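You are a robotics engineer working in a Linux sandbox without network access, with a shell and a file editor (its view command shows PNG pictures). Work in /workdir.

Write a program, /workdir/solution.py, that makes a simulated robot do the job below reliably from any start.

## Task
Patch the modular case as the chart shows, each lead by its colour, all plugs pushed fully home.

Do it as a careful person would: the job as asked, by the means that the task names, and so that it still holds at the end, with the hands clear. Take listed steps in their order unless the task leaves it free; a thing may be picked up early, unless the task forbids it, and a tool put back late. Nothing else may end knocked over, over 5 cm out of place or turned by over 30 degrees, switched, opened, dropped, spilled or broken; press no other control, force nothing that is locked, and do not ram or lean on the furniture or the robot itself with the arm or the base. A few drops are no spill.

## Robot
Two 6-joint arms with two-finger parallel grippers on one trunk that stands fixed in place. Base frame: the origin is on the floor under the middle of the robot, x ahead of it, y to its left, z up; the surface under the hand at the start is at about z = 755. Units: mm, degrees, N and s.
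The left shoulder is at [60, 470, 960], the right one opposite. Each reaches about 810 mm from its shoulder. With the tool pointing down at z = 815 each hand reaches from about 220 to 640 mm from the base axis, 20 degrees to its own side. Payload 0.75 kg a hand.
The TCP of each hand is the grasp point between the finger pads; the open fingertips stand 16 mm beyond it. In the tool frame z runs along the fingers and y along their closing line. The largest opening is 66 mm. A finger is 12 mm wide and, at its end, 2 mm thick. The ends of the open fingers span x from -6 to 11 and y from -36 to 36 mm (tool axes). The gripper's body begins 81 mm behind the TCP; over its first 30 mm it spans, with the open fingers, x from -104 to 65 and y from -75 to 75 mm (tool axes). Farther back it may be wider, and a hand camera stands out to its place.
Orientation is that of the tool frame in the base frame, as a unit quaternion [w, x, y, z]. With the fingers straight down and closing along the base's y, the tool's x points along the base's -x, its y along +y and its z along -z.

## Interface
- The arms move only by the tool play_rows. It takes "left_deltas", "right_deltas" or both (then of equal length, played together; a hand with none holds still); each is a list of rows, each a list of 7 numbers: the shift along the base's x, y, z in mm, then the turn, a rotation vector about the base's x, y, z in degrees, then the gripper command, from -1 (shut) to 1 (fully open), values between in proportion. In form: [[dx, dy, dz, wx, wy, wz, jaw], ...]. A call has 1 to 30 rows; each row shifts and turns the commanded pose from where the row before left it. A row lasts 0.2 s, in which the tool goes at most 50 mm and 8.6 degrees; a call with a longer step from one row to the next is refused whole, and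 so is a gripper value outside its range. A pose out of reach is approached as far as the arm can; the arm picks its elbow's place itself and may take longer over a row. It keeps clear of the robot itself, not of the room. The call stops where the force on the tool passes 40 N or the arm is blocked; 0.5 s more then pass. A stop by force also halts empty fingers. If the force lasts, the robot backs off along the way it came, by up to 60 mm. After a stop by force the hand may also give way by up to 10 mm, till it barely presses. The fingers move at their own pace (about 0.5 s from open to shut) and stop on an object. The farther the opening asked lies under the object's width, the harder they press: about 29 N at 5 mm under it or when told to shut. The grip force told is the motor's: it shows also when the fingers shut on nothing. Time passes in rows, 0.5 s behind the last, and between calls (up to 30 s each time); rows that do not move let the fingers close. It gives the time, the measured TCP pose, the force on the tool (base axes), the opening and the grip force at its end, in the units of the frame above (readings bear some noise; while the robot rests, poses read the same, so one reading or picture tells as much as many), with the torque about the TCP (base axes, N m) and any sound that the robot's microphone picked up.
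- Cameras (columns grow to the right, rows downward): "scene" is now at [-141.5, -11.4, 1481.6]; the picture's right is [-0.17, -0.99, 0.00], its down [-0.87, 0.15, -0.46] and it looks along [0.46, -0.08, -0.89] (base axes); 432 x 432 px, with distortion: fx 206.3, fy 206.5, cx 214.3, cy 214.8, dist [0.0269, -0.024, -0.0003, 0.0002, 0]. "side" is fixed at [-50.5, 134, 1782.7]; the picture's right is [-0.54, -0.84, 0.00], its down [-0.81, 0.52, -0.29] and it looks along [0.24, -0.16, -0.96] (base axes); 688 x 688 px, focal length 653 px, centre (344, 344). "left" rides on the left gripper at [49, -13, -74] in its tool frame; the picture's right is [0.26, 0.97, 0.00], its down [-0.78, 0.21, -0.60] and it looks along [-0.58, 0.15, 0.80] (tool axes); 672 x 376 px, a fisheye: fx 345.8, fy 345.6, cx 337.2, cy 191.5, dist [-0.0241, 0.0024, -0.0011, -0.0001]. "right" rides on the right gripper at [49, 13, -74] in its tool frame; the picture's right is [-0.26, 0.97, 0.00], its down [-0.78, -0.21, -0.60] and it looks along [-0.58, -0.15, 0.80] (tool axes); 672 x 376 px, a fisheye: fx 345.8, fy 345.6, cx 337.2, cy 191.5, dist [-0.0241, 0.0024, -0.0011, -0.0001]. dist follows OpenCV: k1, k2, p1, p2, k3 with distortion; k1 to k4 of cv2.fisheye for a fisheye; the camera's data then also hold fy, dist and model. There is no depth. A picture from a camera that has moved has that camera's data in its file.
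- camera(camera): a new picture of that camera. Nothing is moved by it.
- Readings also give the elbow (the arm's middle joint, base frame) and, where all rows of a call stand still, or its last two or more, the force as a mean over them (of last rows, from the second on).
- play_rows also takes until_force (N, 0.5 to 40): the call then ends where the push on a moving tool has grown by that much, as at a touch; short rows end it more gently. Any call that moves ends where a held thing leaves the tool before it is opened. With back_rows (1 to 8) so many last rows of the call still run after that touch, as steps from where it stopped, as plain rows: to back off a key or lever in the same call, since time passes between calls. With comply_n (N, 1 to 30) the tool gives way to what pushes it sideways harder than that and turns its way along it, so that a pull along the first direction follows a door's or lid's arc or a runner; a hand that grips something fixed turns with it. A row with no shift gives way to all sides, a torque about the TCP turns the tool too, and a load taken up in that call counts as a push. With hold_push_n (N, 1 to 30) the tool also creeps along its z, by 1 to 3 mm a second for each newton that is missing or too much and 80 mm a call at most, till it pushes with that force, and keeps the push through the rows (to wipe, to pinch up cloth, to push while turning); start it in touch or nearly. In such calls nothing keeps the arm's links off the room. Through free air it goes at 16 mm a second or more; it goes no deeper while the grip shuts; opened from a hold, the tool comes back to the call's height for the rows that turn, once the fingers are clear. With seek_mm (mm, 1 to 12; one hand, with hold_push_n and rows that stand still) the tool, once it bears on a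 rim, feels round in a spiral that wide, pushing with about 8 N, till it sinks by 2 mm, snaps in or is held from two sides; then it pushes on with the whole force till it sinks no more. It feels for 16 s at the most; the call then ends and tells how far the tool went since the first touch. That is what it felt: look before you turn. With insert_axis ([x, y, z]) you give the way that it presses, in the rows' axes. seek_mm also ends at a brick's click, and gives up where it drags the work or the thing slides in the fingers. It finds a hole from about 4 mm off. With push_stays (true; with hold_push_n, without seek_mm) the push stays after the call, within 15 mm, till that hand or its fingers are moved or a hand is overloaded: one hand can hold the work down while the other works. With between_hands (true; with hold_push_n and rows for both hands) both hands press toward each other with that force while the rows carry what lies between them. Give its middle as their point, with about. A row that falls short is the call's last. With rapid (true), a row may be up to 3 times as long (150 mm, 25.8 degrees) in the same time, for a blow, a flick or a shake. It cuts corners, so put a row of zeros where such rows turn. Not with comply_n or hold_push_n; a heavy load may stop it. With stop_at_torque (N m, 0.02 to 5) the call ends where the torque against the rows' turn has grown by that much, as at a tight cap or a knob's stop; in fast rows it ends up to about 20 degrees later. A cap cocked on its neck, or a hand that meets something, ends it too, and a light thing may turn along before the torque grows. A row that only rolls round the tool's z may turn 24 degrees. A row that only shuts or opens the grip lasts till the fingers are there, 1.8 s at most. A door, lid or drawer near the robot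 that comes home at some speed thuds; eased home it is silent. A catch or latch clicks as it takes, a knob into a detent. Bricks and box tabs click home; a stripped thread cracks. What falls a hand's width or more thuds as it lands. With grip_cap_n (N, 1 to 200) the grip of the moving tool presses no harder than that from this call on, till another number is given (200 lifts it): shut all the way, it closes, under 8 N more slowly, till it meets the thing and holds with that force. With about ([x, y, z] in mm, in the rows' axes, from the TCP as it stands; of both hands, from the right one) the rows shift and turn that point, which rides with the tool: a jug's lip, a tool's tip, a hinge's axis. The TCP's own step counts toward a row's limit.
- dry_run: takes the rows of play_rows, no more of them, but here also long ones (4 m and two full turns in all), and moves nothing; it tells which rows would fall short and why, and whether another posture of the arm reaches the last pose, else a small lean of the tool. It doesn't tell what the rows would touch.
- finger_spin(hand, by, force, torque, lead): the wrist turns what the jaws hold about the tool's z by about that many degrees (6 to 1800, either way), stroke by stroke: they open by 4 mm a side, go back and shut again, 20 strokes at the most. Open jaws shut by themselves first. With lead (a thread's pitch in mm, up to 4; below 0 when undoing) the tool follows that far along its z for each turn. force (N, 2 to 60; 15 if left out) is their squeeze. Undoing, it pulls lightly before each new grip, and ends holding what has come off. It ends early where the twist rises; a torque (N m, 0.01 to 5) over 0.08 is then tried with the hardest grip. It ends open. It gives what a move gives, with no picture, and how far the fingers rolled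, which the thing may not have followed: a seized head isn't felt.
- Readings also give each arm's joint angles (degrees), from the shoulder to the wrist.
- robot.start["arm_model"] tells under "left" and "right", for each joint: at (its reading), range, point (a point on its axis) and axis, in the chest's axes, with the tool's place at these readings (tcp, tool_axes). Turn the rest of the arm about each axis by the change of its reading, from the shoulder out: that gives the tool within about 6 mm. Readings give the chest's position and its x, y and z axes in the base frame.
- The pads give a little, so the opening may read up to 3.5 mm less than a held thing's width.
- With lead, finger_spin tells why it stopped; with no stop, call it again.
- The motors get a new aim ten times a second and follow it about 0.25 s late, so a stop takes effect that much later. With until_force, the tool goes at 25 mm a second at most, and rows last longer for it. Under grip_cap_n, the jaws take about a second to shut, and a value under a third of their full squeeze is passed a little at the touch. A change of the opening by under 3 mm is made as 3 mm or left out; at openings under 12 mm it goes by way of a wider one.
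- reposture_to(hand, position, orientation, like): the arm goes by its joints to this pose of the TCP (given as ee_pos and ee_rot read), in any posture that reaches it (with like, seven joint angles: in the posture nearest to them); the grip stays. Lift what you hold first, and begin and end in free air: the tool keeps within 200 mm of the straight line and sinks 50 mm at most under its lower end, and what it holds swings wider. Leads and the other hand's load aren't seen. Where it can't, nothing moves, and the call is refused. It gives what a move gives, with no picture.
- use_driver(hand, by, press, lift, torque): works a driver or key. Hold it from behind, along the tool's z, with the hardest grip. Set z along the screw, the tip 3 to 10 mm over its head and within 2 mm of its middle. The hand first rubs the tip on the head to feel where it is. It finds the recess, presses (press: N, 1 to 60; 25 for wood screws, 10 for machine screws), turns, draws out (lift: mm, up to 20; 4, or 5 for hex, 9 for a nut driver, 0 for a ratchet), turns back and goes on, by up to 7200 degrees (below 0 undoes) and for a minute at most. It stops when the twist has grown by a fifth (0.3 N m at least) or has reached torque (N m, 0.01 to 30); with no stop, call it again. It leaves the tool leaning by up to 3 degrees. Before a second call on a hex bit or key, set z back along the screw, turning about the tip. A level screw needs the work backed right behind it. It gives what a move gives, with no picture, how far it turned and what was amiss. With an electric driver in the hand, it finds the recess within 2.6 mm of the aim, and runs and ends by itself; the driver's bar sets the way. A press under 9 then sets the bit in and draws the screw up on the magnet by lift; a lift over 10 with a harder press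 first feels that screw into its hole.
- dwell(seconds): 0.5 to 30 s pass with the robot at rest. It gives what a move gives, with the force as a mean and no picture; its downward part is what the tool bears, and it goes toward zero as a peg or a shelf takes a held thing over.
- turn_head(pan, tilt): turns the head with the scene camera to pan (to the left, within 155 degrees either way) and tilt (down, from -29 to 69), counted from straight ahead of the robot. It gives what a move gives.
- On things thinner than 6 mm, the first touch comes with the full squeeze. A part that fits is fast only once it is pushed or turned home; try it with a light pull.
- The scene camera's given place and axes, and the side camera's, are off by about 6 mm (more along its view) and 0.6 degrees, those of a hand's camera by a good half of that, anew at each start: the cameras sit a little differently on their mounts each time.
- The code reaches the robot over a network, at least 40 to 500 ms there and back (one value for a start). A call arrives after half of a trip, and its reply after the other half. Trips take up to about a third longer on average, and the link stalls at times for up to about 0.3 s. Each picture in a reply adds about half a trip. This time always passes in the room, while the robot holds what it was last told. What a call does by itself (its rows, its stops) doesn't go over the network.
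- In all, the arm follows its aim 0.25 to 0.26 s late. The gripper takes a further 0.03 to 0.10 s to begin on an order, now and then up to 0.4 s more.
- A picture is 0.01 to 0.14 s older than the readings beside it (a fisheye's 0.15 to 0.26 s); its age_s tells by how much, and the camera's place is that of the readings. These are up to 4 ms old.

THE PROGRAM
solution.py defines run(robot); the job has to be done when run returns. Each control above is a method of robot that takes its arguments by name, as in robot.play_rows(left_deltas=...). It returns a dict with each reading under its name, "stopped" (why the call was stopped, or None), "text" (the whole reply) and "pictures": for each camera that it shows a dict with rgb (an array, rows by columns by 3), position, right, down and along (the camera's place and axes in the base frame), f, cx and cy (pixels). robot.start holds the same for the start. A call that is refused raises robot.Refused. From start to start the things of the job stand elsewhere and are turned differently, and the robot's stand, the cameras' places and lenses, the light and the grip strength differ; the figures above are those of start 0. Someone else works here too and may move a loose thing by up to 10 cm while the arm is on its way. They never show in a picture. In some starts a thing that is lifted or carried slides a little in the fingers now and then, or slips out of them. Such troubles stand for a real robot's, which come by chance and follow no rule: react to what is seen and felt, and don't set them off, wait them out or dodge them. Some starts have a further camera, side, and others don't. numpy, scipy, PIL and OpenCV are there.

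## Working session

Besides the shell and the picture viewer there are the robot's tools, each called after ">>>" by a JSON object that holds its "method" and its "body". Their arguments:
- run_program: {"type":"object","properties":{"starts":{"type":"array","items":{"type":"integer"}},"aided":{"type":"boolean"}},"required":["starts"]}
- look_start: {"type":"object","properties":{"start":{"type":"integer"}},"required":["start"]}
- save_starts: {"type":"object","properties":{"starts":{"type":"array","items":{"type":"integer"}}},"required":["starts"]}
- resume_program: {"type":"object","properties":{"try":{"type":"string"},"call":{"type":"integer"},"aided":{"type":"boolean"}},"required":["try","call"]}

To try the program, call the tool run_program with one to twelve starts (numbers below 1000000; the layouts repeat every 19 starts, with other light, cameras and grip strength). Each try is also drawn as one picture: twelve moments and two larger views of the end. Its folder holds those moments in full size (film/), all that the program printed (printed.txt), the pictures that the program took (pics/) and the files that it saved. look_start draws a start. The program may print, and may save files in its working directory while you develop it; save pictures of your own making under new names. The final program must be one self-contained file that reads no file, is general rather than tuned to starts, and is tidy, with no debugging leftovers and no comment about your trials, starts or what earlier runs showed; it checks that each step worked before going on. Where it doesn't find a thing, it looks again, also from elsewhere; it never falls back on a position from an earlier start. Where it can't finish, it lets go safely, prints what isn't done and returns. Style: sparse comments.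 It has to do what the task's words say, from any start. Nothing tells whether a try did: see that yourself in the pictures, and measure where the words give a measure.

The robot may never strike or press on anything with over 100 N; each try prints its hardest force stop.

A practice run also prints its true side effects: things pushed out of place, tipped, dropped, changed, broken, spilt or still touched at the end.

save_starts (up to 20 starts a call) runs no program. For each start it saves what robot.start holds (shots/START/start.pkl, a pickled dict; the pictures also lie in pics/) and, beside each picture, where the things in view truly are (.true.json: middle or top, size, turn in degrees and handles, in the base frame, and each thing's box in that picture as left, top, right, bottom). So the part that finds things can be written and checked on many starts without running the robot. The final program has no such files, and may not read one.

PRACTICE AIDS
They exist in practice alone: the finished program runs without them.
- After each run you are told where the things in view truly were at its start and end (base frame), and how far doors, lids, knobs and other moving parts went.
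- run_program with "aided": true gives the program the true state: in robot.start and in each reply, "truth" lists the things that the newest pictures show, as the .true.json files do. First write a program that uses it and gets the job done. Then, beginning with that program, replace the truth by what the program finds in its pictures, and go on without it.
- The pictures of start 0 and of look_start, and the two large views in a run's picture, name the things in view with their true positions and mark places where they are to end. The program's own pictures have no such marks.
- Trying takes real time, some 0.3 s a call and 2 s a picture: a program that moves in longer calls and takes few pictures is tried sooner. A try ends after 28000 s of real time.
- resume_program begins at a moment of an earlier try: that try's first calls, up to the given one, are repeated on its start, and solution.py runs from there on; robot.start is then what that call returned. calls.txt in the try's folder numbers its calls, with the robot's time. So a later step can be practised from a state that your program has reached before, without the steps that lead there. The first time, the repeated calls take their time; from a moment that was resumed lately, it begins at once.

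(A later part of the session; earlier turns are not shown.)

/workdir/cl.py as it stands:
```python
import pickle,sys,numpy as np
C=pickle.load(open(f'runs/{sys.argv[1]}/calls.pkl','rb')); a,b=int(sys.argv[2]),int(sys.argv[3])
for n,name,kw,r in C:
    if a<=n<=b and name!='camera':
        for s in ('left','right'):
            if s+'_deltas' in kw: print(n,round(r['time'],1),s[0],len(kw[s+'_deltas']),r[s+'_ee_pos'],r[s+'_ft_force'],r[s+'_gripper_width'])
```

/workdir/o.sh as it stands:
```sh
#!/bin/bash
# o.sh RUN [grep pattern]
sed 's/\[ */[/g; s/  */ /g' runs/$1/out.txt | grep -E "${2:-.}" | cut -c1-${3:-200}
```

>>> {"method": "run_program", "body": {"starts": [0,3,7,27,48,107], "aided": true}}

```text
start 0: the program ran to its end; ended at 1043 s after 911 calls; force stops 0; side effects: none; picture: runs/022_start0/film.png
truly, at the start (base frame, mm): red modular lead middle [273.0, 301.0, 758.0]; red modular plug middle [271.0, 194.0, 762.0], turned 57.0 degrees; red modular plug middle [307.0, 199.0, 762.0], turned -180.0 degrees; white modular lead middle [267.0, -413.0, 758.0]; white modular plug middle [254.0, -306.0, 762.0], turned 143.0 degrees; white modular plug middle [290.0, -308.0, 762.0], turned 36.0 degrees; green modular lead middle [360.0, 297.0, 758.0]; green modular plug middle [342.0, 190.0, 762.0], turned 11.0 degrees; green modular plug middle [378.0, 190.0, 762.0], turned 167.0 degrees; blue modular lead middle [336.0, -408.0, 758.0]; blue modular plug middle [328.0, -301.0, 762.0], turned 159.0 degrees; blue modular plug middle [364.0, -304.0, 762.0], turned 50.0 degrees; orange modular lead middle [434.0, 315.0, 758.0]; orange modular plug middle [416.0, 209.0, 762.0], turned 12.0 degrees; orange modular plug middle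 [452.0, 208.0, 762.0], turned 173.0 degrees; purple modular lead middle [434.0, -417.0, 758.0]
truly, at the end (base frame, mm): red modular lead middle [366.0, 43.0, 898.0]; red modular plug middle [329.0, 10.0, 812.0], turned -63.0 degrees; red modular plug middle [329.0, 90.0, 813.0], turned 151.0 degrees; white modular lead middle [339.0, 24.0, 888.0]; white modular plug middle [287.0, 10.0, 812.0], turned -115.0 degrees; white modular plug middle [329.0, -30.0, 812.0], turned 47.0 degrees; green modular lead middle [320.0, -6.0, 885.0]; green modular plug middle [329.0, -110.0, 812.0], turned -93.0 degrees; green modular plug middle [287.0, 90.0, 812.0], turned 159.0 degrees; blue modular lead middle [351.0, -123.0, 878.0]; blue modular plug middle [329.0, -190.0, 813.0], turned 71.0 degrees; blue modular plug middle [287.0, -110.0, 812.0], turned -14.0 degrees; orange modular lead middle [314.0, -111.0, 895.0]; orange modular plug middle [287.0, -190.0, 813.0], turned -86.0 degrees; orange modular plug middle [287.0, -30.0, 812.0], turned 166.0 degrees; purple modular lead middle [321.0, -39.0, 893.0]
ok sim 1043.4 wall 2500

start 3: the program ran to its end; ended at 1004 s after 842 calls; force stops 0; side effects: none; picture: runs/022_start3/film.png
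truly, at the start (base frame, mm): red modular lead middle [330.0, 329.0, 758.0]; red modular plug middle [314.0, 222.0, 762.0], turned 54.0 degrees; red modular plug middle [350.0, 223.0, 762.0], turned 173.0 degrees; white modular lead middle [318.0, -441.0, 758.0]; white modular plug middle [317.0, -334.0, 762.0], turned 147.0 degrees; white modular plug middle [352.0, -339.0, 762.0], turned 18.0 degrees; green modular lead middle [422.0, 334.0, 758.0]; green modular plug middle [395.0, 229.0, 762.0], turned 8.0 degrees; green modular plug middle [431.0, 226.0, 762.0], turned 161.0 degrees; blue modular lead middle [401.0, -437.0, 758.0]; blue modular plug middle [390.0, -330.0, 762.0], turned 159.0 degrees; blue modular plug middle [426.0, -333.0, 762.0], turned 19.0 degrees; orange modular lead middle [484.0, 315.0, 758.0]; orange modular plug middle [466.0, 209.0, 762.0], turned 12.0 degrees; orange modular plug middle [502.0, 208.0, 762.0], turned 173.0 degrees; purple modular lead middle [484.0, -417.0, 758.0]
truly, at the end (base frame, mm): red modular lead middle [431.0, 40.0, 874.0]; red modular plug middle [379.0, 90.0, 812.0], turned 144.0 degrees; red modular plug middle [379.0, 10.0, 813.0], turned -177.0 degrees; white modular lead middle [379.0, 11.0, 905.0]; white modular plug middle [337.0, 10.0, 812.0], turned -97.0 degrees; white modular plug middle [379.0, -30.0, 812.0], turned 62.0 degrees; green modular lead middle [362.0, -9.0, 887.0]; green modular plug middle [379.0, -110.0, 813.0], turned -81.0 degrees; green modular plug middle [337.0, 90.0, 812.0], turned 158.0 degrees; blue modular lead middle [403.0, -125.0, 877.0]; blue modular plug middle [379.0, -190.0, 812.0], turned 53.0 degrees; blue modular plug middle [337.0, -110.0, 812.0],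 turned -33.0 degrees; orange modular lead middle [377.0, -119.0, 883.0]; orange modular plug middle [337.0, -30.0, 813.0], turned 177.0 degrees; orange modular plug middle [337.0, -190.0, 812.0], turned 166.0 degrees; purple modular lead middle [382.0, -42.0, 884.0]
ok sim 1004.2 wall 2359

start 7: the program ran to its end; ended at 2950 s after 1986 calls; force stops 2, the hardest at 40 N; side effects: mod blue b is still touched; mod blue lead is still touched; picture: runs/022_start7/film.png
truly, at the start (base frame, mm): red modular lead middle [274.0, 157.0, 758.0]; red modular plug middle [261.0, 50.0, 762.0], turned 148.0 degrees; red modular plug middle [297.0, 52.0, 762.0], turned 174.0 degrees; white modular lead middle [277.0, -555.0, 758.0]; white modular plug middle [272.0, -448.0, 762.0], turned 149.0 degrees; white modular plug middle [308.0, -452.0, 762.0], turned 20.0 degrees; green modular lead middle [360.0, 156.0, 758.0]; green modular plug middle [340.0, 50.0, 762.0], turned 11.0 degrees; green modular plug middle [376.0, 49.0, 762.0], turned 166.0 degrees; blue modular lead middle [360.0, -546.0, 758.0]; blue modular plug middle [342.0, -440.0, 762.0], turned 165.0 degrees; blue modular plug middle [378.0, -440.0, 762.0], turned 18.0 degrees; orange modular lead middle [434.0, 165.0, 758.0]; orange modular plug middle [416.0, 59.0, 762.0], turned 12.0 degrees; orange modular plug middle [452.0, 58.0, 762.0], turned 173.0 degrees; purple modular lead middle [434.0, -567.0, 758.0]
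truly, at the end (base frame, mm): red modular lead middle [380.0, -68.0, 842.0]; red modular plug middle [332.0, -96.0, 812.0], turned -97.0 degrees; red modular plug middle [338.0, -16.0, 813.0], turned 123.0 degrees; white modular lead middle [324.0, -115.0, 853.0]; white modular plug middle [290.0, -93.0, 813.0], turned -141.0 degrees; white modular plug middle [329.0, -136.0, 812.0], turned 54.0 degrees; green modular lead middle [303.0, -112.0, 872.0]; green modular plug middle [297.0, -13.0, 813.0], turned 134.0 degrees; green modular plug middle [322.0, -216.0, 812.0], turned -132.0 degrees; blue modular lead middle [163.0, 81.0, 796.0]; blue modular plug middle [169.0, 74.0, 665.0], turned -179.0 degrees; blue modular plug middle [138.0, 8.0, 841.0], turned 48.0 degrees; orange modular lead middle [386.0, -474.0, 778.0]; orange modular plug middle [328.0, -409.0, 762.0], turned -57.0 degrees; orange modular plug middle [363.0, -509.0, 762.0], turned -118.0 degrees; purple modular lead middle [307.0, -142.0, 875.0]
ok sim 2949.2 wall 8635

start 27: the program ran to its end; ended at 1367 s after 971 calls; force stops 0; side effects: none; picture: runs/022_start27/film.png
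truly, at the start (base frame, mm): red modular lead middle [237.0, 187.0, 758.0]; red modular plug middle [216.0, 81.0, 762.0], turned 52.0 degrees; red modular plug middle [252.0, 80.0, 762.0], turned 170.0 degrees; white modular lead middle [213.0, -485.0, 758.0]; white modular plug middle [204.0, -377.0, 762.0], turned 151.0 degrees; white modular plug middle [240.0, -380.0, 762.0], turned 22.0 degrees; green modular lead middle [294.0, 225.0, 758.0]; green modular plug middle [295.0, 117.0, 762.0], turned 22.0 degrees; green modular plug middle [330.0, 123.0, 762.0], turned 176.0 degrees; blue modular lead middle [311.0, -498.0, 758.0]; blue modular plug middle [286.0, -393.0, 762.0], turned 165.0 degrees; blue modular plug middle [322.0, -391.0, 762.0], turned 24.0 degrees; orange modular lead middle [384.0, 215.0, 758.0]; orange modular plug middle [366.0, 109.0, 762.0], turned 12.0 degrees; orange modular plug middle [402.0, 108.0, 762.0], turned 173.0 degrees; purple modular lead middle [384.0, -517.0, 758.0]
truly, at the end (base frame, mm): red modular lead middle [304.0, -64.0, 906.0]; red modular plug middle [279.0, -90.0, 812.0], turned -91.0 degrees; red modular plug middle [279.0, -10.0, 812.0], turned 129.0 degrees; white modular lead middle [281.0, -76.0, 895.0]; white modular plug middle [237.0, -90.0, 812.0], turned -131.0 degrees; white modular plug middle [279.0, -130.0, 812.0], turned 103.0 degrees; green modular lead middle [235.0, -114.0, 855.0]; green modular plug middle [279.0, -210.0, 812.0], turned -104.0 degrees; green modular plug middle [237.0, -10.0, 812.0], turned 139.0 degrees; blue modular lead middle [229.0, -226.0, 868.0]; blue modular plug middle [237.0, -210.0, 812.0], turned 114.0 degrees; blue modular plug middle [279.0, -290.0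, 812.0], turned 76.0 degrees; orange modular lead middle [242.0, -216.0, 904.0]; orange modular plug middle [237.0, -290.0, 812.0], turned -85.0 degrees; orange modular plug middle [237.0, -130.0, 812.0], turned 108.0 degrees; purple modular lead middle [276.0, -142.0, 880.0]
ok sim 1367.1 wall 3292

start 48: the program ran to its end; ended at 1258 s after 979 calls; force stops 1, the hardest at 40 N; side effects: none; picture: runs/022_start48/film.png
truly, at the start (base frame, mm): red modular lead middle [452.0, 293.0, 758.0]; red modular plug middle [412.0, 193.0, 762.0], turned 32.0 degrees; red modular plug middle [447.0, 185.0, 762.0], turned 160.0 degrees; white modular lead middle [434.0, -397.0, 758.0]; white modular plug middle [410.0, -292.0, 762.0], turned 127.0 degrees; white modular plug middle [446.0, -291.0, 762.0], turned 8.0 degrees; green modular lead middle [508.0, 315.0, 758.0]; green modular plug middle [488.0, 209.0, 762.0], turned 11.0 degrees; green modular plug middle [524.0, 208.0, 762.0], turned 165.0 degrees; blue modular lead middle [505.0, -437.0, 758.0]; blue modular plug middle [487.0, -335.0, 762.0], turned 7.0 degrees; blue modular plug middle [524.0, -327.0, 762.0], turned 161.0 degrees; orange modular lead middle [584.0, 315.0, 758.0]; orange modular plug middle [566.0, 209.0, 762.0], turned 12.0 degrees; orange modular plug middle [602.0, 208.0, 762.0], turned 173.0 degrees; purple modular lead middle [584.0, -417.0, 758.0]
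truly, at the end (base frame, mm): red modular lead middle [499.0, 38.0, 897.0]; red modular plug middle [462.0, 0.0, 812.0], turned -67.0 degrees; red modular plug middle [458.0, 80.0, 812.0], turned 140.0 degrees; white modular lead middle [483.0, 5.0, 890.0]; white modular plug middle [464.0, -40.0, 812.0], turned 43.0 degrees; white modular plug middle [421.0, -2.0, 812.0], turned -1.0 degrees; green modular lead middle [466.0, -14.0, 884.0]; green modular plug middle [469.0, -119.0, 813.0], turned -52.0 degrees; green modular plug middle [416.0, 78.0, 812.0], turned 156.0 degrees; blue modular lead middle [494.0, -133.0, 877.0]; blue modular plug middle [473.0, -199.0, 813.0], turned 55.0 degrees; blue modular plug middle [427.0, -122.0, 812.0], turned 23.0 degrees; orange modular lead middle [469.0, -124.0, 882.0]; orange modular plug middle [423.0, -42.0, 812.0], turned 169.0 degrees; orange modular plug middle [431.0, -202.0, 813.0], turned -157.0 degrees; purple modular lead middle [468.0, -53.0, 888.0]
ok sim 1257.5 wall 2821

start 107: the program ran to its end; ended at 1091 s after 910 calls; force stops 0; side effects: none; picture: runs/022_start107/film.png
truly, at the start (base frame, mm): red modular lead middle [361.0, 382.0, 758.0]; red modular plug middle [347.0, 276.0, 762.0], turned 55.0 degrees; red modular plug middle [383.0, 277.0, 762.0], turned 173.0 degrees; white modular lead middle [362.0, -367.0, 758.0]; white modular plug middle [350.0, -260.0, 762.0], turned 152.0 degrees; white modular plug middle [386.0, -262.0, 762.0], turned 23.0 degrees; green modular lead middle [479.0, 378.0, 758.0]; green modular plug middle [446.0, 275.0, 762.0], turned 10.0 degrees; green modular plug middle [482.0, 270.0, 762.0], turned 152.0 degrees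; blue modular lead middle [466.0, -348.0, 758.0]; blue modular plug middle [437.0, -245.0, 762.0], turned 169.0 degrees; blue modular plug middle [473.0, -241.0, 762.0], turned 28.0 degrees; orange modular lead middle [534.0, 365.0, 758.0]; orange modular plug middle [516.0, 259.0, 762.0], turned 13.0 degrees; orange modular plug middle [552.0, 258.0, 762.0], turned 172.0 degrees; purple modular lead middle [534.0, -367.0, 758.0]
truly, at the end (base frame, mm): red modular lead middle [435.0, 104.0, 910.0]; red modular plug middle [420.0, 70.0, 812.0], turned -63.0 degrees; red modular plug middle [420.0, 150.0, 812.0], turned 120.0 degrees; white modular lead middle [434.0, 91.0, 875.0]; white modular plug middle [419.0, 30.0, 812.0], turned 44.0 degrees; white modular plug middle [377.0, 71.0, 812.0], turned 15.0 degrees; green modular lead middle [425.0, 51.0, 887.0]; green modular plug middle [378.0, 151.0, 812.0], turned 178.0 degrees; green modular plug middle [419.0, -50.0, 813.0], turned -155.0 degrees; blue modular lead middle [444.0, -66.0, 875.0]; blue modular plug middle [418.0, -130.0, 812.0], turned 49.0 degrees; blue modular plug middle [377.0, -49.0, 813.0], turned -19.0 degrees; orange modular lead middle [401.0, -51.0, 897.0]; orange modular plug middle [376.0, -129.0, 812.0], turned -68.0 degrees; orange modular plug middle [377.0, 31.0, 812.0], turned 162.0 degrees; purple modular lead middle [391.0, 7.0, 850.0]
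ok sim 1091.3 wall 2664
```

```bash
cd /workdir && sed -n 268,372p src/g_job.py; cat src/f_site.py
```

```text
            plug = best_of([plug] + [held_plug([sight], guess, 6, 12) for guess in guesses])
        sights, alone = self.sights[arm][-3:] + [sight], plug
        if len(sights) > 1:
            joint = held_plug(sights, self.held[arm], 1.5, 3)
            plug, sights = (joint, sights) if sight.rate(joint) > plug.score - doubt else (plug, [sight])
        self.note("held", arm, plug, alone, len(sights), sight.rate(plug))
        self.held[arm], self.sights[arm] = plug, sights
        if arm.width < HOLDING_WIDTH or plug.score < 0.33:
            raise Setback("the plug is not seen in the fingers")
        return view

    def pivot(self, arm):
        """Swings the plug toward the fingers' direction by leaning its pin on the case's cheek."""
        rig, out, extra = self.rig, self.panel.T[:3, 1] * arm.sign, 4.0
        for _ in range(3):
            plug = self.held[arm]
            start = slant_of(plug)
            if start < CARRY_SLANT + 7:
                return
            hinge = plug.centre + plug.axis * ((PAD - plug.centre) @ plug.axis)
            length = norm(plug.tip - hinge) - PIN_RADIUS
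            ball = self.site.at(45, arm.sign * (PANEL_Y + PIN_RADIUS), -24)

            def leaning(share, back):
                tilt = min(start - CARRY_SLANT, 15) * (1 - share)
                swing = np.radians(start + (CARRY_SLANT - start) * share - tilt)
                R = facing(bearing(out), tilt)
                return pose(R, ball + (length * np.sin(swing) + back) * out + length * np.cos(swing) * UP - R @ hinge)

            if (arm.T[:3, 3] - ball) @ out < 40:
                rig.shift(arm, UP * max(ball[2] + 260 - arm.T[2, 3], 0), speed=15)
                rig.move({arm: shifted(leaning(0, 50), UP * 240)}, speed=20)
            rig.move({arm: shifted(leaning(0, 20), UP * 15)}, speed=20)
            rig.settle(arm, leaning(0, 5), within=2, speed=10)
            rig.follow({arm: [leaning(share, -extra) for share in np.linspace(0, 1, 10)]}, free=False)
            rig.shift(arm, out * 35 + UP * 15, speed=12)
            centre = hinge + GOOD_GRIP.axis * ((plug.centre - hinge) @ plug.axis)
            self.held[arm], self.sights[arm] = Plug(centre, GOOD_GRIP.axis), []
            self.measure(arm, 4, 10)
            extra += np.clip(0.4 * (slant_of(self.held[arm]) - CARRY_SLANT), 0, 4)

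    def put_down(self, arm):
        """Lets a hand's end of the lead go without a fall: it then hangs from the other hand or lies on something."""
        rig, other = self.rig, self.rig.other(arm)
        if other in self.held:
            self.meet()
            rig.shift(other, UP * 170, speed=15)
        elif self.colour not in self.site.seated.values():
            T = pose(facing(arm.sign * 90, PICK_TILT), self.site.at(20, arm.sign * 400, 300))
            rig.move({arm: shifted(arm.T, UP * max(T[2, 3] - arm.T[2, 3], 0))}, speed=15)
            rig.move({arm: T}, speed=20)
            rig.move({arm: pose(T[:3, :3], self.site.at(60, arm.sign * 270, 50 - CASE_HEIGHT))}, speed=15)
        else:
            rig.shift(arm, UP * (self.site.level_at(arm.T[:3, 3]) + 70 - arm.T[2, 3]), speed=10)
        self.release(arm)
        self.leave(arm)

    # Taking the hanging end

    def station(self, holder):
        return np.array([min(135, self.panel.T[0, 3] - 175), holder.sign * 50, HANG_HEIGHT])

    def meet(self, azimuth=70):
        x = self.station(self.arms[0])[0] + 10
        self.rig.move({arm: pose(facing(-arm.sign * azimuth, 26), [x, arm.sign * 90, 960]) for arm in self.arms}, speed=15)

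    def hang(self, holder):
        """Lifts the lead by its one end and lets the other end hang before the free hand."""
        rig, s, station = self.rig, holder.sign, self.station(holder)
        taker = rig.other(holder)
        taker.opening = FULL_OPENING
        goals = {taker: pose(facing(s * 80, 28), [station[0] - 10, -s * 130, 960])}
        if wrapped(bearing(-holder.T[:3, 0]) * s) > -5:
            spot = holder.T[:2, 3] + [-20, s * 60]
            rig.move({holder: pose(facing(s * 90, 0), [*spot, max(900, holder.T[2, 3])])}, speed=20)
            rig.move({holder: pose(facing(s * 60, -10), [*spot, HANG_HEIGHT])}, speed=25, eased=True)
            rig.move(goals | {holder: pose(facing(-s * 20, 15), [station[0], s * 230, HANG_HEIGHT])}, eased=True)
            goals = {}
        else:
            rig.shift(holder, UP * (HANG_HEIGHT - holder.T[2, 3]), speed=15)
        rig.move({holder: pose(facing(-s * 80, slant_of(self.held[holder])), station)}, eased=True)
        if goals:
            rig.move(goals)

    def await_hanging(self, taker, centre):
        plug = None
        for _ in range(10):
            before, plug = plug, hanging_plug(self.rig.look(taker), self.colour, centre, 70)
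            self.note("hanging", taker, self.colour, plug, plug.centre - centre)
            if before and min(plug.score, before.score) > FOUND and norm((plug.centre - before.centre) * [1, 0.2, 1]) < 1.5:
                return plug
            self.rig.wait(0.9)
        raise Setback("the hanging plug was not seen at rest")

    def take_hanging(self, taker):
        rig, holder, colour = self.rig, self.rig.other(taker), self.colour
        centre = holder.T[:3, 3] - 55 * unit(holder.T[:3, 0] * [1, 1, 0]) - 255 * UP
        plug = self.await_hanging(taker, centre)
        azimuth = -taker.sign * 80
        side = -np.sign((plug.centre - centre) @ holder.T[:3, 1]) * np.sign(holder.T[:3, 1] @ turn(UP * azimuth)[:, 1])
        across, R = turn(UP * azimuth)[:, 1] * side, facing(azimuth, CARRY_SLANT + 2, 9 * side)

        def grasp(back=0.0, aside=13.0):
            return shifted(gripping(R, plug.centre - 3 * plug.axis), unit(R[:, 2] * [1, 1, 0]) * (1.5 - back) - across * aside)



DESK_HEIGHT = 755.0
PLATFORM_EDGE, PLATFORM_TOP, PLATFORM_UNDERSIDE = 177.0, 833.0, 773.0


def box_points(x, y, z, step=12):
    axes = [np.linspace(low, high, max(2, int((high - low) / step) + 1)) for low, high in (x, y, z)]
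    points = np.stack(np.meshgrid(*axes), -1).reshape(-1, 3)
    return points[((points == points.min(0)) | (points == points.max(0))).any(1)]


def box_distance(points, x, y, z):
    low, high = np.array([x, y, z]).T
    over = np.maximum(low - points, points - high)
    return np.linalg.norm(np.maximum(over, 0), axis=1) + np.minimum(over.max(1), 0)


HAND_BODY = np.r_[box_points((-29, 21), (-75, 75), (-145, -81)), box_points((-104, -45), (-25, 25), (-150, -105)),
                  box_points((-38, 38), (-38, 38), (-240, -145), 25)]
CAMERA_BODY = box_points((-15, 16), (-14, 14), (-14, 13))
FINGER_BODY = np.linspace(FINGER[[0, 1, 4, 5]], FINGER[[2, 3, 6, 7]], 9).reshape(-1, 3)


def hand_points(arm, T, opening):
    finger = FINGER_BODY + [0, opening / 2, 0]
    return apply(T, np.r_[finger, finger * [1, -1, 1], CAMERA_BODY + arm.mount[:3, 3], HAND_BODY])


class Site:
    """What stands around the hands: desk, platform, case, chart and the plugs already seated."""

    def __init__(self, panel):
        self.panel, self.chart = panel, panel.T @ CHART_BEHIND_CASE
        self.seated = {}

    @property
    def desk(self):
        return self.panel.T[2, 3] - CASE_HEIGHT

    def at(self, x, y, z):
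        return apply(self.panel.T, [x, y, z])

    def local(self, point):
        return apply(inv(self.panel.T), point)

    def level_at(self, point):
        """The height of the surface under a point."""
        x, y, _ = self.local(point)
        if point[0] < PLATFORM_EDGE + 10:
            return PLATFORM_TOP
        return self.panel.T[2, 3] if PANEL_X[0] < x < PANEL_X[1] and abs(y) < PANEL_Y else self.desk

    def clearance(self, points, but=None):
        """Distance of the points from everything but the surface that they work on."""
        local = self.local(points)
        gaps = [box_distance(points, (-400, PLATFORM_EDGE), (-700, 700), (PLATFORM_UNDERSIDE, PLATFORM_TOP)),
                box_distance(local, (PANEL_X[0], PANEL_X[1] + 10), (-PANEL_Y, PANEL_Y), (-CASE_HEIGHT, 3)),
                box_distance(apply(inv(self.chart), points), (-130, CHART_TOP), (-CHART_HALF_WIDTH, CHART_HALF_WIDTH), (-40, 0)),
                points[:, 2] - self.desk]
        gaps = [g[2 * len(FINGER_BODY):] for g in gaps] + [g[:2 * len(FINGER_BODY)] + 12 for g in gaps]
        for key in self.seated.keys() - {but}:
            off = local - JACKS[key]
            gaps.append(np.hypot(np.hypot(off[:, 0], off[:, 1]), np.maximum(off[:, 2] - 42, 0)) - BODY_RADIUS + 6)
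        return min(g.min() for g in gaps)

    def merit(self, arm, T, opening, but=None):
        """How much room there is at a pose, for the hand and in the joints; below 0 if there is none."""
        q = arm.chain.posture(T)
        if q is None:
            return -100.0
        return min(self.clearance(hand_points(arm, T, opening), but), (590 - arm.chain.stretch(T)) * 0.6,
                   q[4] - 8, 165 - abs(q[5]), 20)
```

```bash
cd /workdir && for s in 0 3 27 48 107; do echo == $s; ./o.sh 022_start$s "lead:|review|UNDONE|case|insert.*False|>>.*(stop|reach|thud|slid|left the)" 260; done
```

```text
== 0
red lead: the pin did not go into its jack
#142 t=179 p38 case [1.6 -0.6 2.1 -0.1 0.5 -0. ]
white lead: the pin did not go into its jack
#297 t=353 p70 case [1.8 -0.2 0.9 -0.1 0.4 -0. ]
green lead: the pin did not go into its jack
#470 t=544 p107 case [2.2 0.7 0.7 -0.1 0.5 -0.2]
#911 t=1043 p199 review {(0, 0): (0.6, np.float64(31.6)), (0, 1): (0.62, np.float64(32.2)), (0, 2): (0.5, np.float64(31.4)), (0, 3): (0.62, np.float64(32.1)), (0, 5): (0.59, np.float64(31.2)), (0, 7): (0.61, np.float64(32.1)), (1, 0): (0.54, np.float64(30.6)),
UNDONE []
== 3
#842 t=1004 p171 review {(0, 0): (0.6, np.float64(31.6)), (0, 1): (0.61, np.float64(32.0)), (0, 2): (0.51, np.float64(32.0)), (0, 3): (0.62, np.float64(29.1)), (0, 5): (0.6, np.float64(31.9)), (0, 7): (0.62, np.float64(31.9)), (1, 0): (0.57, np.float64(31.4)),
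UNDONE []
== 27
#685 t=955 p131 insert left (0, 3) -80 11.09534725461139 False
blue lead: the pin did not go into its jack
#783 t=1097 p147 case [1.3 0.2 1.3 0.1 0.3 -0.1]
#971 t=1367 p183 review {(0, 0): (0.6, np.float64(31.3)), (0, 1): (0.58, np.float64(31.7)), (0, 2): (0.51, np.float64(31.7)), (0, 3): (0.61, np.float64(31.7)), (0, 5): (0.62, np.float64(30.9)), (0, 7): (0.62, np.float64(31.6)), (1, 0): (0.53, np.float64(30.6))
UNDONE []
== 48
 >>#86 ['left hand out of reach, approached as far as the arm can: row 14 (row 14: joint 5 at its end (1 is at the shoulder); short by 12.0 mm and 1.0 degrees)']
 >>#208 ['right hand out of reach, approached as far as the arm can: row 14 (row 14: joint 5 at its end (1 is at the shoulder); short by 8.0 mm and 1.0 degrees)']
 >>#331 ['left hand out of reach, approached as far as the arm can: row 14 (row 14: joint 5 at its end (1 is at the shoulder); short by 12.0 mm and 1.0 degrees)']
 >>#404 ['stopped in row 2 (left hand): the force on the tool passed its limit at 40 N (the readings are from after the stop); the commanded pose is now the measured one']
 >>#495 ['right hand out of reach, approached as far as the arm can: row 14 (row 14: joint 5 at its end (1 is at the shoulder); short by 5.0 mm and 1.0 degrees)']
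 >>#625 ['right hand out of reach, approached as far as the arm can: row 14 (row 14: joint 5 at its end (1 is at the shoulder); short by 9.0 mm and 1.0 degrees)']
#656 t=845 p138 insert left (0, 3) -10 11.016196155590182 False
blue lead: the pin did not go into its jack
#678 t=875 p144 case [-0.8 0.5 2.3 0.2 0.4 0. ]
#681 t=875 p146 insert left (0, 3) -10 10.72670849133301 False
 >>#821 ['left hand out of reach, approached as far as the arm can: row 13 (row 13: joint 5 at its end (1 is at the shoulder); short by 5.0 mm and 1.0 degrees)']
orange lead: the fingers missed the plug
#846 t=1089 p175 case [-1.3 0.7 -1.1 -0.1 -0.1 -0.1]
#979 t=1258 p202 review {(0, 0): (0.58, np.float64(31.6)), (0, 1): (0.59, np.float64(31.6)), (0, 2): (0.52, np.float64(31.4)), (0, 3): (0.59, np.float64(31.9)), (0, 5): (0.55, np.float64(31.2)), (0, 7): (0.57, np.float64(31.4)), (1, 0): (0.64, np.float64(30.9)
UNDONE []
== 107
#910 t=1091 p182 review {(0, 0): (0.6, np.float64(31.6)), (0, 1): (0.61, np.float64(31.8)), (0, 2): (0.48, np.float64(29.3)), (0, 3): (0.55, np.float64(31.6)), (0, 5): (0.52, np.float64(31.2)), (0, 7): (0.55, np.float64(31.6)), (1, 0): (0.59, np.float64(30.7))
UNDONE []
```

```bash
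cd /workdir && ./o.sh 022_start7 "state|lead:|review|UNDONE|case|insert|done|>>.*(stop|reach|thud|slid|left the)" 170 | head -120
```

```text
#62 t=98 p18 state red [] []
#78 t=119 p21 state red ['l'] []
 >>#86 ['left hand out of reach, approached as far as the arm can: row 14 (row 14: joint 5 at its end (1 is at the shoulder); short by 7.0 mm and 1.0 degrees)']
red lead: the fingers missed the plug
#116 t=177 p31 state red ['l'] []
#122 t=186 p32 case [-2.7 2. -1.1 -0.2 -0.5 -0.2]
#149 t=221 p40 state red ['l', 'r'] []
#150 t=221 p40 insert right (1, 2) 20 16.738895565194753 True
#181 t=264 p45 state red ['l'] [(1, 2)]
#182 t=264 p45 insert left (1, 0) -50 16.836685491338358 True
#214 t=307 p50 done red [('red', [47, 91, 102], 153)] [[1, 1, 812], [1, 2, 813]]
#216 t=308 p51 state white [] []
#232 t=329 p54 state white ['r'] []
#266 t=383 p64 state white ['r', 'l'] []
#267 t=383 p64 insert left (0, 2) -70 11.35647792559298 True
#310 t=444 p70 state white ['r'] [(0, 2)]
#311 t=444 p70 insert right (1, 3) 50 17.933599321564486 True
#341 t=485 p75 done white [('red', [53, 92, 99], 147), ('white', [19, 76, 93], 135)] [[1, 2, 813], [0, 1, 812]]
#343 t=486 p76 state green [] []
#359 t=507 p79 state green ['l'] []
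 >>#367 ['left hand out of reach, approached as far as the arm can: row 14 (row 14: joint 5 at its end (1 is at the shoulder); short by 10.0 mm and 1.0 degrees)']
#394 t=562 p90 state green ['l', 'r'] []
#395 t=562 p90 insert left (0, 0) -50 17.647748476499487 True
#434 t=617 p96 state green ['r'] [(0, 0)]
#435 t=617 p96 insert right (1, 5) 80 18.5 True
#467 t=658 p101 done green [('red', [60, 92, 93], 134), ('white', [30, 78, 82], 116), ('green', [27, 45, 83], 115)] [[1, 2, 813], [1, 1, 812]]
#469 t=660 p102 state purple [] []
#485 t=680 p105 state purple ['r'] []
#519 t=734 p114 state purple ['r', 'l'] []
#520 t=734 p114 insert left (0, 1) -80 11.133650053217934 True
#562 t=792 p120 state purple ['r'] [(0, 1)]
#563 t=792 p120 insert right (1, 6) 70 17.019563023259025 True
#595 t=833 p125 done purple [('red', [68, 93, 84], 114), ('white', [33, 78, 77], 108), ('green', [27, 49, 74], 105), ('purple', [28, 9, 79], 103)] []
#597 t=834 p126 state blue [] []
#613 t=855 p129 state blue ['r'] []
#648 t=909 p139 state blue ['r', 'l'] []
#649 t=909 p139 insert left (1, 1) -80 13.668157737502401 False
#673 t=945 p143 state blue ['r'] [(1, 1)]
#674 t=945 p143 insert right (1, 7) 60 17.345438656051783 True
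#717 t=1000 p149 state blue [] [(1, 1), (1, 7)]
 >>#725 ['stopped in row 2 (right hand): the force on the tool passed its limit at 40 N (the readings are from after the stop); the commanded pose is now the measured one
blue lead: the robot stopped in row 2 (right hand): the force on the tool passed its limit at 40 N (the readings are from after the stop)
#725 t=1012 p150 state blue [] [(1, 1), (1, 7)]
#733 t=1026 p151 case [-0.1 -1.7 1.2 0.4 0. 0.1]
blue lead: the plug is not seen in the fingers
#750 t=1051 p153 state blue ['r'] [(1, 7)]
#756 t=1061 p154 case [-1.7 -4. 1.5 0.8 -0.1 0.3]
#779 t=1095 p157 state blue ['r'] []
blue lead: the hanging plug was not seen at rest
#803 t=1132 p167 state blue ['r'] []
#808 t=1141 p168 case [-4.3 -4.7 0.9 0.5 -0.3 1.3]
blue lead: the hanging plug was not seen at rest
#835 t=1176 p179 state blue ['r'] []
#840 t=1185 p180 case [-3.2 -3.8 0.6 0.3 -0.1 1.2]
blue lead: the hanging plug was not seen at rest
#867 t=1220 p191 state blue ['r'] []
#872 t=1229 p192 case [-1.4 -2.5 1.4 0.2 0.2 1. ]
blue lead: the hanging plug was not seen at rest
#899 t=1264 p203 state blue ['r'] []
#904 t=1273 p204 case [-3. -3.8 1.4 0.3 0.1 1.1]
blue lead: the hanging plug was not seen at rest
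#931 t=1308 p215 state blue ['r'] []
#936 t=1316 p216 case [-3. -4.2 2. 0.4 -0. 1.1]
blue lead: the hanging plug was not seen at rest
#972 t=1379 p227 done blue [('red', [67, 100, 33], 61), ('white', [32, 77, 36], 61), ('green', [26, 50, 58], 79), ('purple', [26, 27, 63], 89)] [[18, -155, 762], [61, -23
#974 t=1380 p228 state orange [] []
#990 t=1400 p231 state orange ['l'] []
 >>#998 ['left hand out of reach, approached as far as the arm can: row 14 (row 14: joint 5 at its end (1 is at the shoulder); short by 6.0 mm and 1.0 degrees)']
#1020 t=1450 p239 state orange ['l', 'r'] []
#1021 t=1450 p239 insert left (1, 1) -100 8.929659428381811 False
orange lead: the panel is not seen where it was
#1030 t=1464 p242 state orange ['l', 'r'] []
#1036 t=1475 p244 case [2.1 -4. 0.2 -0.1 0.1 1. ]
#1039 t=1475 p246 insert left (1, 1) -100 8.45349032845895 False
#1064 t=1514 p250 state orange ['r'] [(1, 1)]
#1065 t=1514 p250 insert right (0, 7) 70 19.0 True
#1096 t=1553 p255 state orange [] [(1, 1), (0, 7)]
orange lead: the panel is not seen where it was
#1102 t=1562 p256 state orange [] [(1, 1), (0, 7)]
#1110 t=1576 p257 case [-0.4 -2.6 -0.3 -0.1 -0.1 0.9]
#1127 t=1607 p259 state orange ['r'] [(0, 7)]
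#1128 t=1607 p259 insert right (0, 3) 20 14.844109183984898 True
 >>#1130 ['stopped in row 3 (right hand): the force on the tool passed its limit at 40 N (the readings are from after the stop); the commanded pose is now the measured on
orange lead: the robot stopped in row 3 (right hand): the force on the tool passed its limit at 40 N (the readings are from after the stop)
#1130 t=1610 p259 state orange ['r'] [(0, 7)]
#1136 t=1619 p260 case [-2.3 -3.2 1.3 0.4 0.1 0.8]
#1140 t=1624 p261 insert right (0, 3) 90 4.853420887843913 True
orange lead: the pin did not go into its jack
#1156 t=1644 p265 state orange ['r'] [(0, 7)]
#1163 t=1655 p266 case [-2.8 -2. -0.5 0. -0.2 0.9]
#1168 t=1660 p267 insert right (1, 1) 20 -4.0167471210460235 False
orange lead: the pin did not go into its jack
#1189 t=1693 p271 state orange ['r'] [(0, 7)]
#1196 t=1704 p272 case [-8.9 -34. -1.2 -0.1 -0.3 2. ]
#1200 t=1709 p273 insert right (1, 1) 10 6.618354953891192 False
orange lead: the pin did not go into its jack
#1218 t=1731 p277 state orange ['r'] [(0, 7)]
#1224 t=1741 p278 case [-5.6 -15.5 -5.5 -2.5 0.2 -0.1]
#1228 t=1746 p279 insert right (0, 3) 90 4.257191402590524 True
orange lead: the plug is not in its jack
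#1259 t=1790 p284 state orange [] [(0, 7)]
#1267 t=1804 p285 case [2. -1.8 0.6 0.1 0.1 0. ]
#1284 t=1829 p287 state orange ['r'] []
orange lead: the hanging plug was lost from sight
#1306 t=1880 p291 done orange [('red', [68, 93, 37], 61), ('white', [15, 42, 48], 68), ('green', [-6, 44, 66], 94), ('purple', [0, 14, 70], 97)] [[0, -73, 763], [14, -254
#1327 t=1912 p297 review {(0, 0): (0.59, np.float64(31.4)), (0, 1): (0.59, np.float64(31.5)), (0, 2): (0.53, np.float64(31.5)), (1, 0): (0.52, np.float64(30.6)), (1, 2): 
#1327 t=1912 p297 state blue [] []
#1351 t=1958 p302 state blue ['r'] []
blue lead: the hanging plug was not seen at rest
#1382 t=2006 p313 state blue ['r'] []
#1387 t=2014 p314 case [-3.3 -1.7 0.4 0.3 -0.1 0.6]
blue lead: the hanging plug was not seen at rest
#1414 t=2049 p325 state blue ['r'] []
#1419 t=2057 p326 case [-2.5 -1.6 -0.3 0.2 -0.2 0.5]
blue lead: the hanging plug was not seen at rest
#1446 t=2091 p337 state blue ['r'] []
#1451 t=2099 p338 case [-1.4 -0.2 0. 0. -0. 0.3]
blue lead: the hanging plug was not seen at rest
#1478 t=2133 p349 state blue ['r'] []
#1483 t=2141 p350 case [-1.7 -0.6 -0.5 0.1 -0.1 0.3]
```

View /workdir/runs/022_start0/film.png

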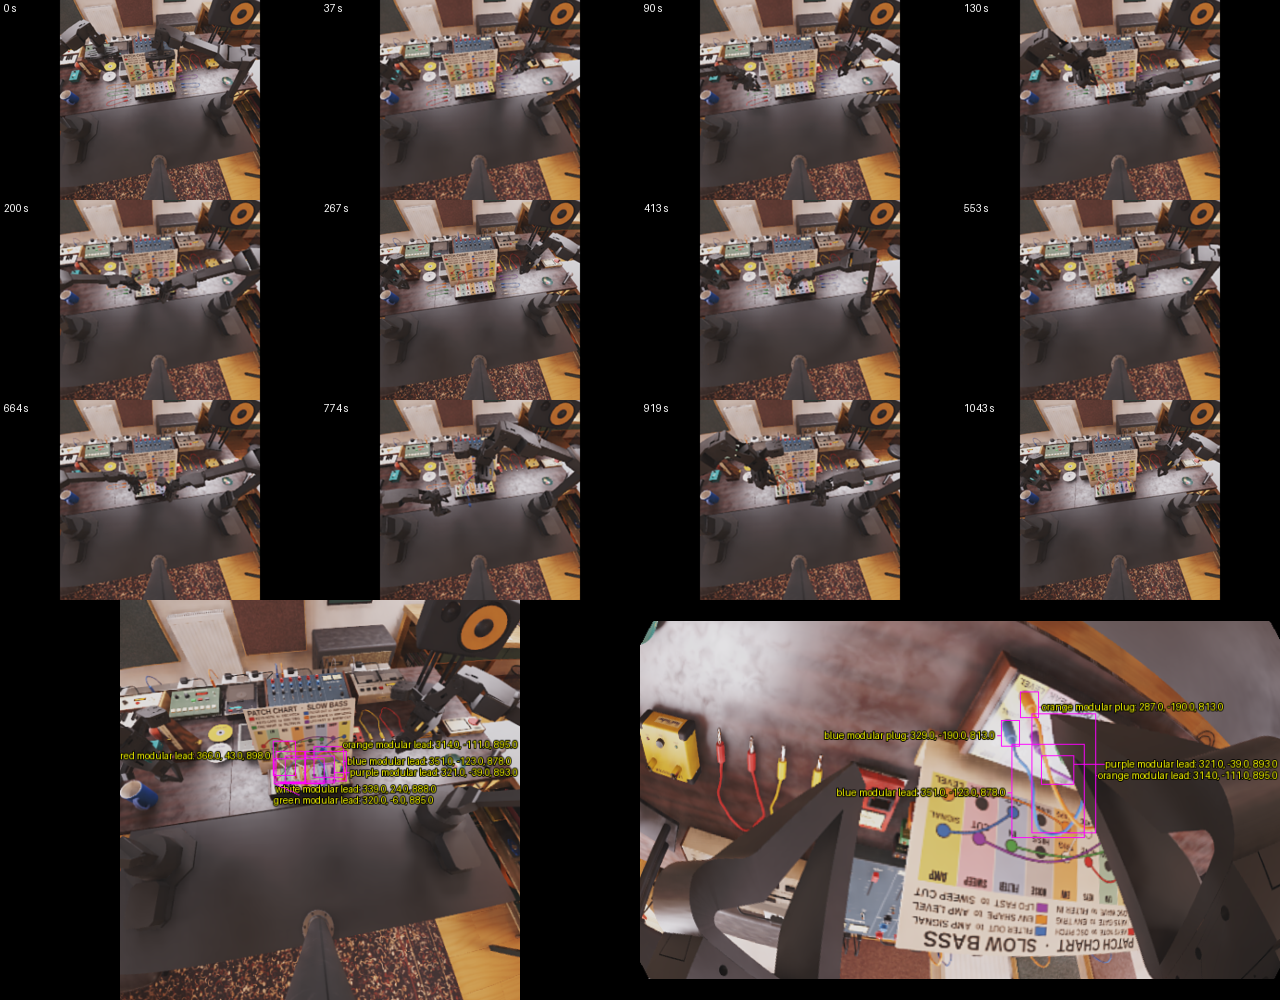

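```bash
cd /workdir && sed 's/\[ */[/g; s/  */ /g' runs/022_start7/out.txt | awk '/^#648 /,/^#803 /' | grep -v " push " | cut -c1-210 | head -70; python3 cl.py 022_start7 717 727
```

```text
#648 t=909 p139 held r 0.62 n2 slant 17.0 c=[2.6 0.6 11.1] tip=[15.8 0.6 54.2] (own 0.61 alone 0.61 16.9 0.3) w=12.6 | T z=942 err=[-1.8 -1. -0.9] tilt 9.4/10
#648 t=909 p139 state blue ['r', 'l'] []
#649 t=909 p139 insert left (1, 1) -80 13.668157737502401 False
#652 t=915 p140 held l 0.67 n2 slant 24.9 c=[5.2 0.1 17.3] tip=[24.2 0.4 58.1] (own 0.67 alone 0.67 25.0 0.2) w=12.4 | T z=900 err=[-1.3 -2.5 -2.1] tilt 1.4/1 dir 1.4
#652 t=915 p140 panel 9 [-0.3 -0.4 -0.3]
#655 t=919 p141 held l 0.66 n3 slant 25.0 c=[5.2 0.1 17.4] tip=[24.2 0.4 58.2] (own 0.65 alone 0.65 25.3 0.2) w=12.4 | T z=872 err=[-1.3 -2.1 -2.1] tilt 0.2/1 dir 1.6
#655 t=919 p141 panel 0 [-0. 0. -0.]
#658 t=922 p142 held l 0.66 n4 slant 25.0 c=[5.1 0.1 17.5] tip=[24.2 0.4 58.3] (own 0.68 alone 0.68 25.3 0.2) w=12.4 | T z=852 err=[-0.9 -2.5 -1.9] tilt 0.5/0 dir 0.5
#658 t=922 p142 panel 0 [0. 0. 0.]
#666 t=931 p143 held l 0.65 n4 slant 25.0 c=[5.2 0. 17.3] tip=[24.2 0.4 58.1] (own 0.60 alone 0.62 24.0 0.9) w=12.6 | T z=831 err=[-1. -3.1 -2.7] tilt 0.4/0 dir 0.4
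#666 t=931 p143 entered [0.5 -0.5 -11.7]
#673 t=945 p143 state blue ['r'] [(1, 1)]
#674 t=945 p143 insert right (1, 7) 60 17.345438656051783 True
#677 t=949 p144 held r 0.62 n3 slant 17.1 c=[2.5 0.6 11.4] tip=[15.7 0.7 54.5] (own 0.63 alone 0.64 17.1 0.5) w=12.6 | T z=906 err=[-0.8 -1.5 -2. ] tilt 1.5/1 dir 1.5
#677 t=949 p144 panel 24 [0.3 0.2 -0.1]
#680 t=953 p145 held r 0.63 n4 slant 17.3 c=[2.3 0.5 11.8] tip=[15.6 0.7 54.8] (own 0.64 alone 0.65 17.0 0.2) w=12.6 | T z=873 err=[-0.6 -1.6 -2.7] tilt 0.1/0 dir 1.8
#680 t=953 p145 panel 19 [0. 0.3 -0.2]
#683 t=956 p146 held r 0.63 n4 slant 17.3 c=[2.2 0.5 12. ] tip=[15.5 0.7 55. ] (own 0.64 alone 0.64 17.1 0.2) w=12.6 | T z=852 err=[-0.5 -1.1 -2.7] tilt 0.2/0 dir 0.2
#683 t=956 p146 panel 15 [-0. 0.3 -0.1]
#693 t=968 p147 held r 0.63 n1 slant 15.6 c=[1.9 0.4 12.2] tip=[13.9 0.5 55.5] (own 0.63 alone 0.63 15.6 0.0) w=12.6 | T z=832 err=[0.2 -1.1 -2.9] tilt 1.2/2 dir 1.0
#693 t=968 p147 entered [0.6 0.5 -11.1]
#703 t=980 p148 panel 18 [0.2 0.2 0.1]
#703 t=980 p148 standing [0.58 c=[325.2 -352.4 829. ] ax=[0.01, 0.02, -1.0]] | T z=821 err=[-0.7 -1.2 -2. ] tilt 1.3/1 dir 1.4 [0.7 0.8 -21.3]
#706 t=985 p148 neck 6.1 [1.2 0.1 0.2 -0.3 -0. 0.2]
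 >>#710 ['heard: snap']
#715 t=996 p149 panel 18 [0.1 0.4 -0.1]
#715 t=996 p149 standing [0.56 c=[325.1 -352.1 819.5] ax=[-0.03, -0.03, -1.0]] | T z=813 err=[-1.2 -1.4 -3.5] tilt 2.6/1 dir 4.1 [-1.4 -1.1 -30.8]
#717 t=1000 p149 state blue [] [(1, 1), (1, 7)]
#723 t=1008 p150 panel 0 [0. 0. 0.]
#723 t=1008 p150 standing [0.45 c=[325.2 -111.7 833.7] ax=[0.01, -0.03, -1.0]] | T z=824 err=[-1.8 -1. -0.3] tilt 1.9/0 dir 1.9 [-0.3 -0.8 -16.6]
 >>#725 ['stopped in row 2 (right hand): the force on the tool passed its limit at 40 N (the readings are from after the stop); the commanded pose is now the measured one']
blue lead: the robot stopped in row 2 (right hand): the force on the tool passed its limit at 40 N (the readings are from after the stop)
#725 t=1012 p150 state blue [] [(1, 1), (1, 7)]
#733 t=1026 p151 case [-0.1 -1.7 1.2 0.4 0. 0.1]
#740 t=1038 p152 panel 0 [0. 0. -0.]
#740 t=1038 p152 standing [0.44 c=[325.2 -112. 833.3] ax=[0.01, -0.01, -1.0]] | T z=824 err=[-1.8 -2.1 -0.7] tilt 1.0/0 dir 1.0 [-0.2 -0.3 -16.9]
#750 t=1051 p153 held r 0.31 n1 slant 32.3 c=[8.4 -0.2 7.2] tip=[32.5 -0.7 45.2] (own 0.29 alone 0.31 32.3 0.0) w=12.0 | T z=853 err=[1.4 -15.7 10. ] tilt 8.1/8
blue lead: the plug is not seen in the fingers
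#750 t=1051 p153 state blue ['r'] [(1, 7)]
#756 t=1061 p154 case [-1.7 -4. 1.5 0.8 -0.1 0.3]
#759 t=1066 p155 held r 0.35 n1 slant 61.2 c=[4.8 -0.4 19.2] tip=[44.3 -0.8 40.8] (own 0.35 alone 0.35 61.2 0.0) w=3.6 | T z=872 err=[1.4 -38.7 23.3] tilt 38.0/20 dir 57.3
#769 t=1082 p156 panel 15 [-0. 0.4 0.1]
#769 t=1082 p156 standing [0.54 c=[325. -352. 821.2] ax=[-0.0, 0.0, -1.0]] | T z=813 err=[-1. -2. -1.8] tilt 0.2/1 dir 0.2 [0.1 0.4 -29.1]
 >>#776 ['heard: pop']
#779 t=1095 p157 held r 0.63 n1 slant 28.0 c=[0.8 0.5 13.1] tip=[21.9 1.1 52.8] (own 0.63 alone 0.63 28.0 0.0) w=12.6 | T z=875 err=[-0. -0.7 -1.9] tilt 2.8/3 dir 1.3
#779 t=1095 p157 state blue ['r'] []
#784 t=1109 p158 hanging [0.35 c=[136.1 -21. 916.7] ax=[-0.13, -0.15, -0.98]] | T z=908 err=[53.8 2.6 -1.1] tilt 11.4/27 dir 16.5 [-0.5 -30.6 10.8]
#786 t=1111 p159 hanging [0.58 c=[87.2 -0.1 912.7] ax=[-0.11, -0.24, -0.96]] | T z=907 err=[-33.9 -30.6 -3.9] tilt 15.5/14 [-49.4 -9.7 6.9]
#788 t=1114 p160 hanging [0.37 c=[156. 21.4 953.3] ax=[0.11, 0.15, -0.98]] | T z=905 err=[-11.9 65.8 38.5] tilt 10.5/31 dir 39.5 [19.4 11.7 47.5]
#790 t=1116 p161 hanging [0.51 c=[155.5 -46.1 908.9] ax=[0.02, -0.29, -0.96]] | T z=903 err=[36.7 -46. -3.6] tilt 17.1/21 [18.9 -55.7 3.1]
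#792 t=1118 p162 hanging [0.65 c=[125.5 -10.3 906.7] ax=[-0.02, -0.29, -0.96]] | T z=906 err=[15.3 -28.2 -8.8] tilt 16.8/18 [-11.1 -19.9 0.9]
#794 t=1121 p163 hanging [0.67 c=[114.1 1.7 910.3] ax=[-0.05, -0.27, -0.96]] | T z=902 err=[-15.4 15. -1.3] tilt 16.2/24 [-22.5 -7.9 4.5]
#796 t=1123 p164 hanging [0.36 c=[145.8 20.3 954.4] ax=[-0.12, -0.06, -0.99]] | T z=903 err=[-4.4 46.6 41.5] tilt 7.7/27 [9.1 10.7 48.5]
#798 t=1126 p165 hanging [0.40 c=[141.4 2.1 920. ] ax=[0.18, 0.03, -0.98]] | T z=903 err=[9.2 -0.6 7.2] tilt 10.4/20 [4.8 -7.5 14.2]
#800 t=1128 p166 hanging [0.65 c=[135.2 -14.6 905.6] ax=[-0.02, -0.3, -0.96]] | T z=903 err=[7. -7.6 -6.9] tilt 17.2/23 [-1.4 -24.2 -0.2]
#802 t=1130 p167 hanging [0.37 c=[138.4 -35.1 957.1] ax=[-0.04, 0.03, -1.0]] | T z=903 err=[5. -21.8 44.1] tilt 2.9/23 [1.8 -44.7 51.2]
blue lead: the hanging plug was not seen at rest
#803 t=1132 p167 state blue ['r'] []
717 999.9 r 4 [228.4, -324.1, 1048.8] [-5.5, -4.9, -6.3] 26.0
719 1003.0 r 10 [338.8, -196.6, 1019.0] [-9.8, -4.3, -3.9] 26.0
720 1005.0 r 6 [344.5, -194.5, 909.9] [3.7, 0.9, 5.7] 26.0
721 1007.0 r 6 [333.5, -141.4, 879.4] [-8.6, -13.7, 0.9] 25.8
724 1010.5 r 4 [334.9, -129.0, 855.3] [-10.5, -27.7, 4.8] 25.4
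725 1011.9 r 2 [337.9, -131.1, 847.0] [0.9, -6.8, 2.5] 25.4
726 1013.3 l 3 [226.8, 332.8, 1067.3] [0.2, -1.2, 0.9] 25.6
727 1014.7 r 3 [337.9, -131.3, 846.9] [2.9, -6.0, 2.5] 25.4
```

```bash
cd /workdir && cat sh.py cl.py; sed -n 372,392p src/g_job.py; python3 sh.py 022_start7 "[140,142,143,148,149,150,151,152,153]" 3 0.75
```

```text
from tl import *
L=loadlog(sys.argv[1])
idx=eval(sys.argv[2]); cols=int(sys.argv[3]) if len(sys.argv)>3 else 3; sc=float(sys.argv[4]) if len(sys.argv)>4 else 1
ims=[]
for i in idx:
    if i>=len(L): continue
    e=L[i]; v=viewof(e); im=v.rgb[...,::-1].copy()
    for pts in e.get('draw',[]):
        for p in v.project(pts,e['T0'] if e.get('raw') else None): cv2.circle(im,tuple(int(round(x*16)) for x in p),12,(0,255,0),-1,cv2.LINE_AA,4)
    if 'plug' in e: v.T=e['T0']; drawplug(im,v,Plug(*e['plug']))
    if e['cam'] in('left','right'): im=cv2.rotate(im,cv2.ROTATE_180)
    else: im=cv2.resize(im,(376,376),interpolation=cv2.INTER_AREA) if len(sys.argv)<=5 else im
    cv2.putText(im,f"{i} {e['cam']} {e['name'].split('/')[-1]}",(5,18),0,.6,(0,255,255),2); ims.append(im)
cv2.imwrite('v/a.png',mont(ims,cols,sc)); print(len(L))
import pickle,sys,numpy as np
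C=pickle.load(open(f'runs/{sys.argv[1]}/calls.pkl','rb')); a,b=int(sys.argv[2]),int(sys.argv[3])
for n,name,kw,r in C:
    if a<=n<=b and name!='camera':
        for s in ('left','right'):
            if s+'_deltas' in kw: print(n,round(r['time'],1),s[0],len(kw[s+'_deltas']),r[s+'_ee_pos'],r[s+'_ft_force'],r[s+'_gripper_width'])

        def refit(sights, *spread):
            return fit_plug(sights, plug, hanging_spread(plug, sights[-1].view.eye, *spread), first=6000, size=200, seeds=3)

        sights = []
        for back, aside in ((70, 35), (45, -5)):
            rig.move({taker: grasp(back, aside)}, speed=15)
            sights.append(Sight(rig.look(taker), colour))
            plug = refit(sights, 4, 8, 3, 4)
            plug = best_of([plug, refit(sights[-1:], 3, 4, 2, 3)])
            self.note("near", taker, colour, plug)
        if plug.score < FOUND:
            raise Setback("the hanging plug was lost from sight")
        rig.move({taker: grasp(25)}, speed=10)
        for _ in range(3):
            rig.settle(taker, grasp(), within=1.5, speed=6)
            plug = refit([Sight(rig.look(taker), colour)], 4, 4, 3, 3)
            miss = (grasp()[:3, 3] - taker.T[:3, 3]) @ R
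            self.note("there", taker, colour, plug, plug.moved(inv(taker.T)).centre, miss)
            if plug.score < FOUND or norm(miss * [1, 0.3, 1]) < 3.5:
                break
517
```

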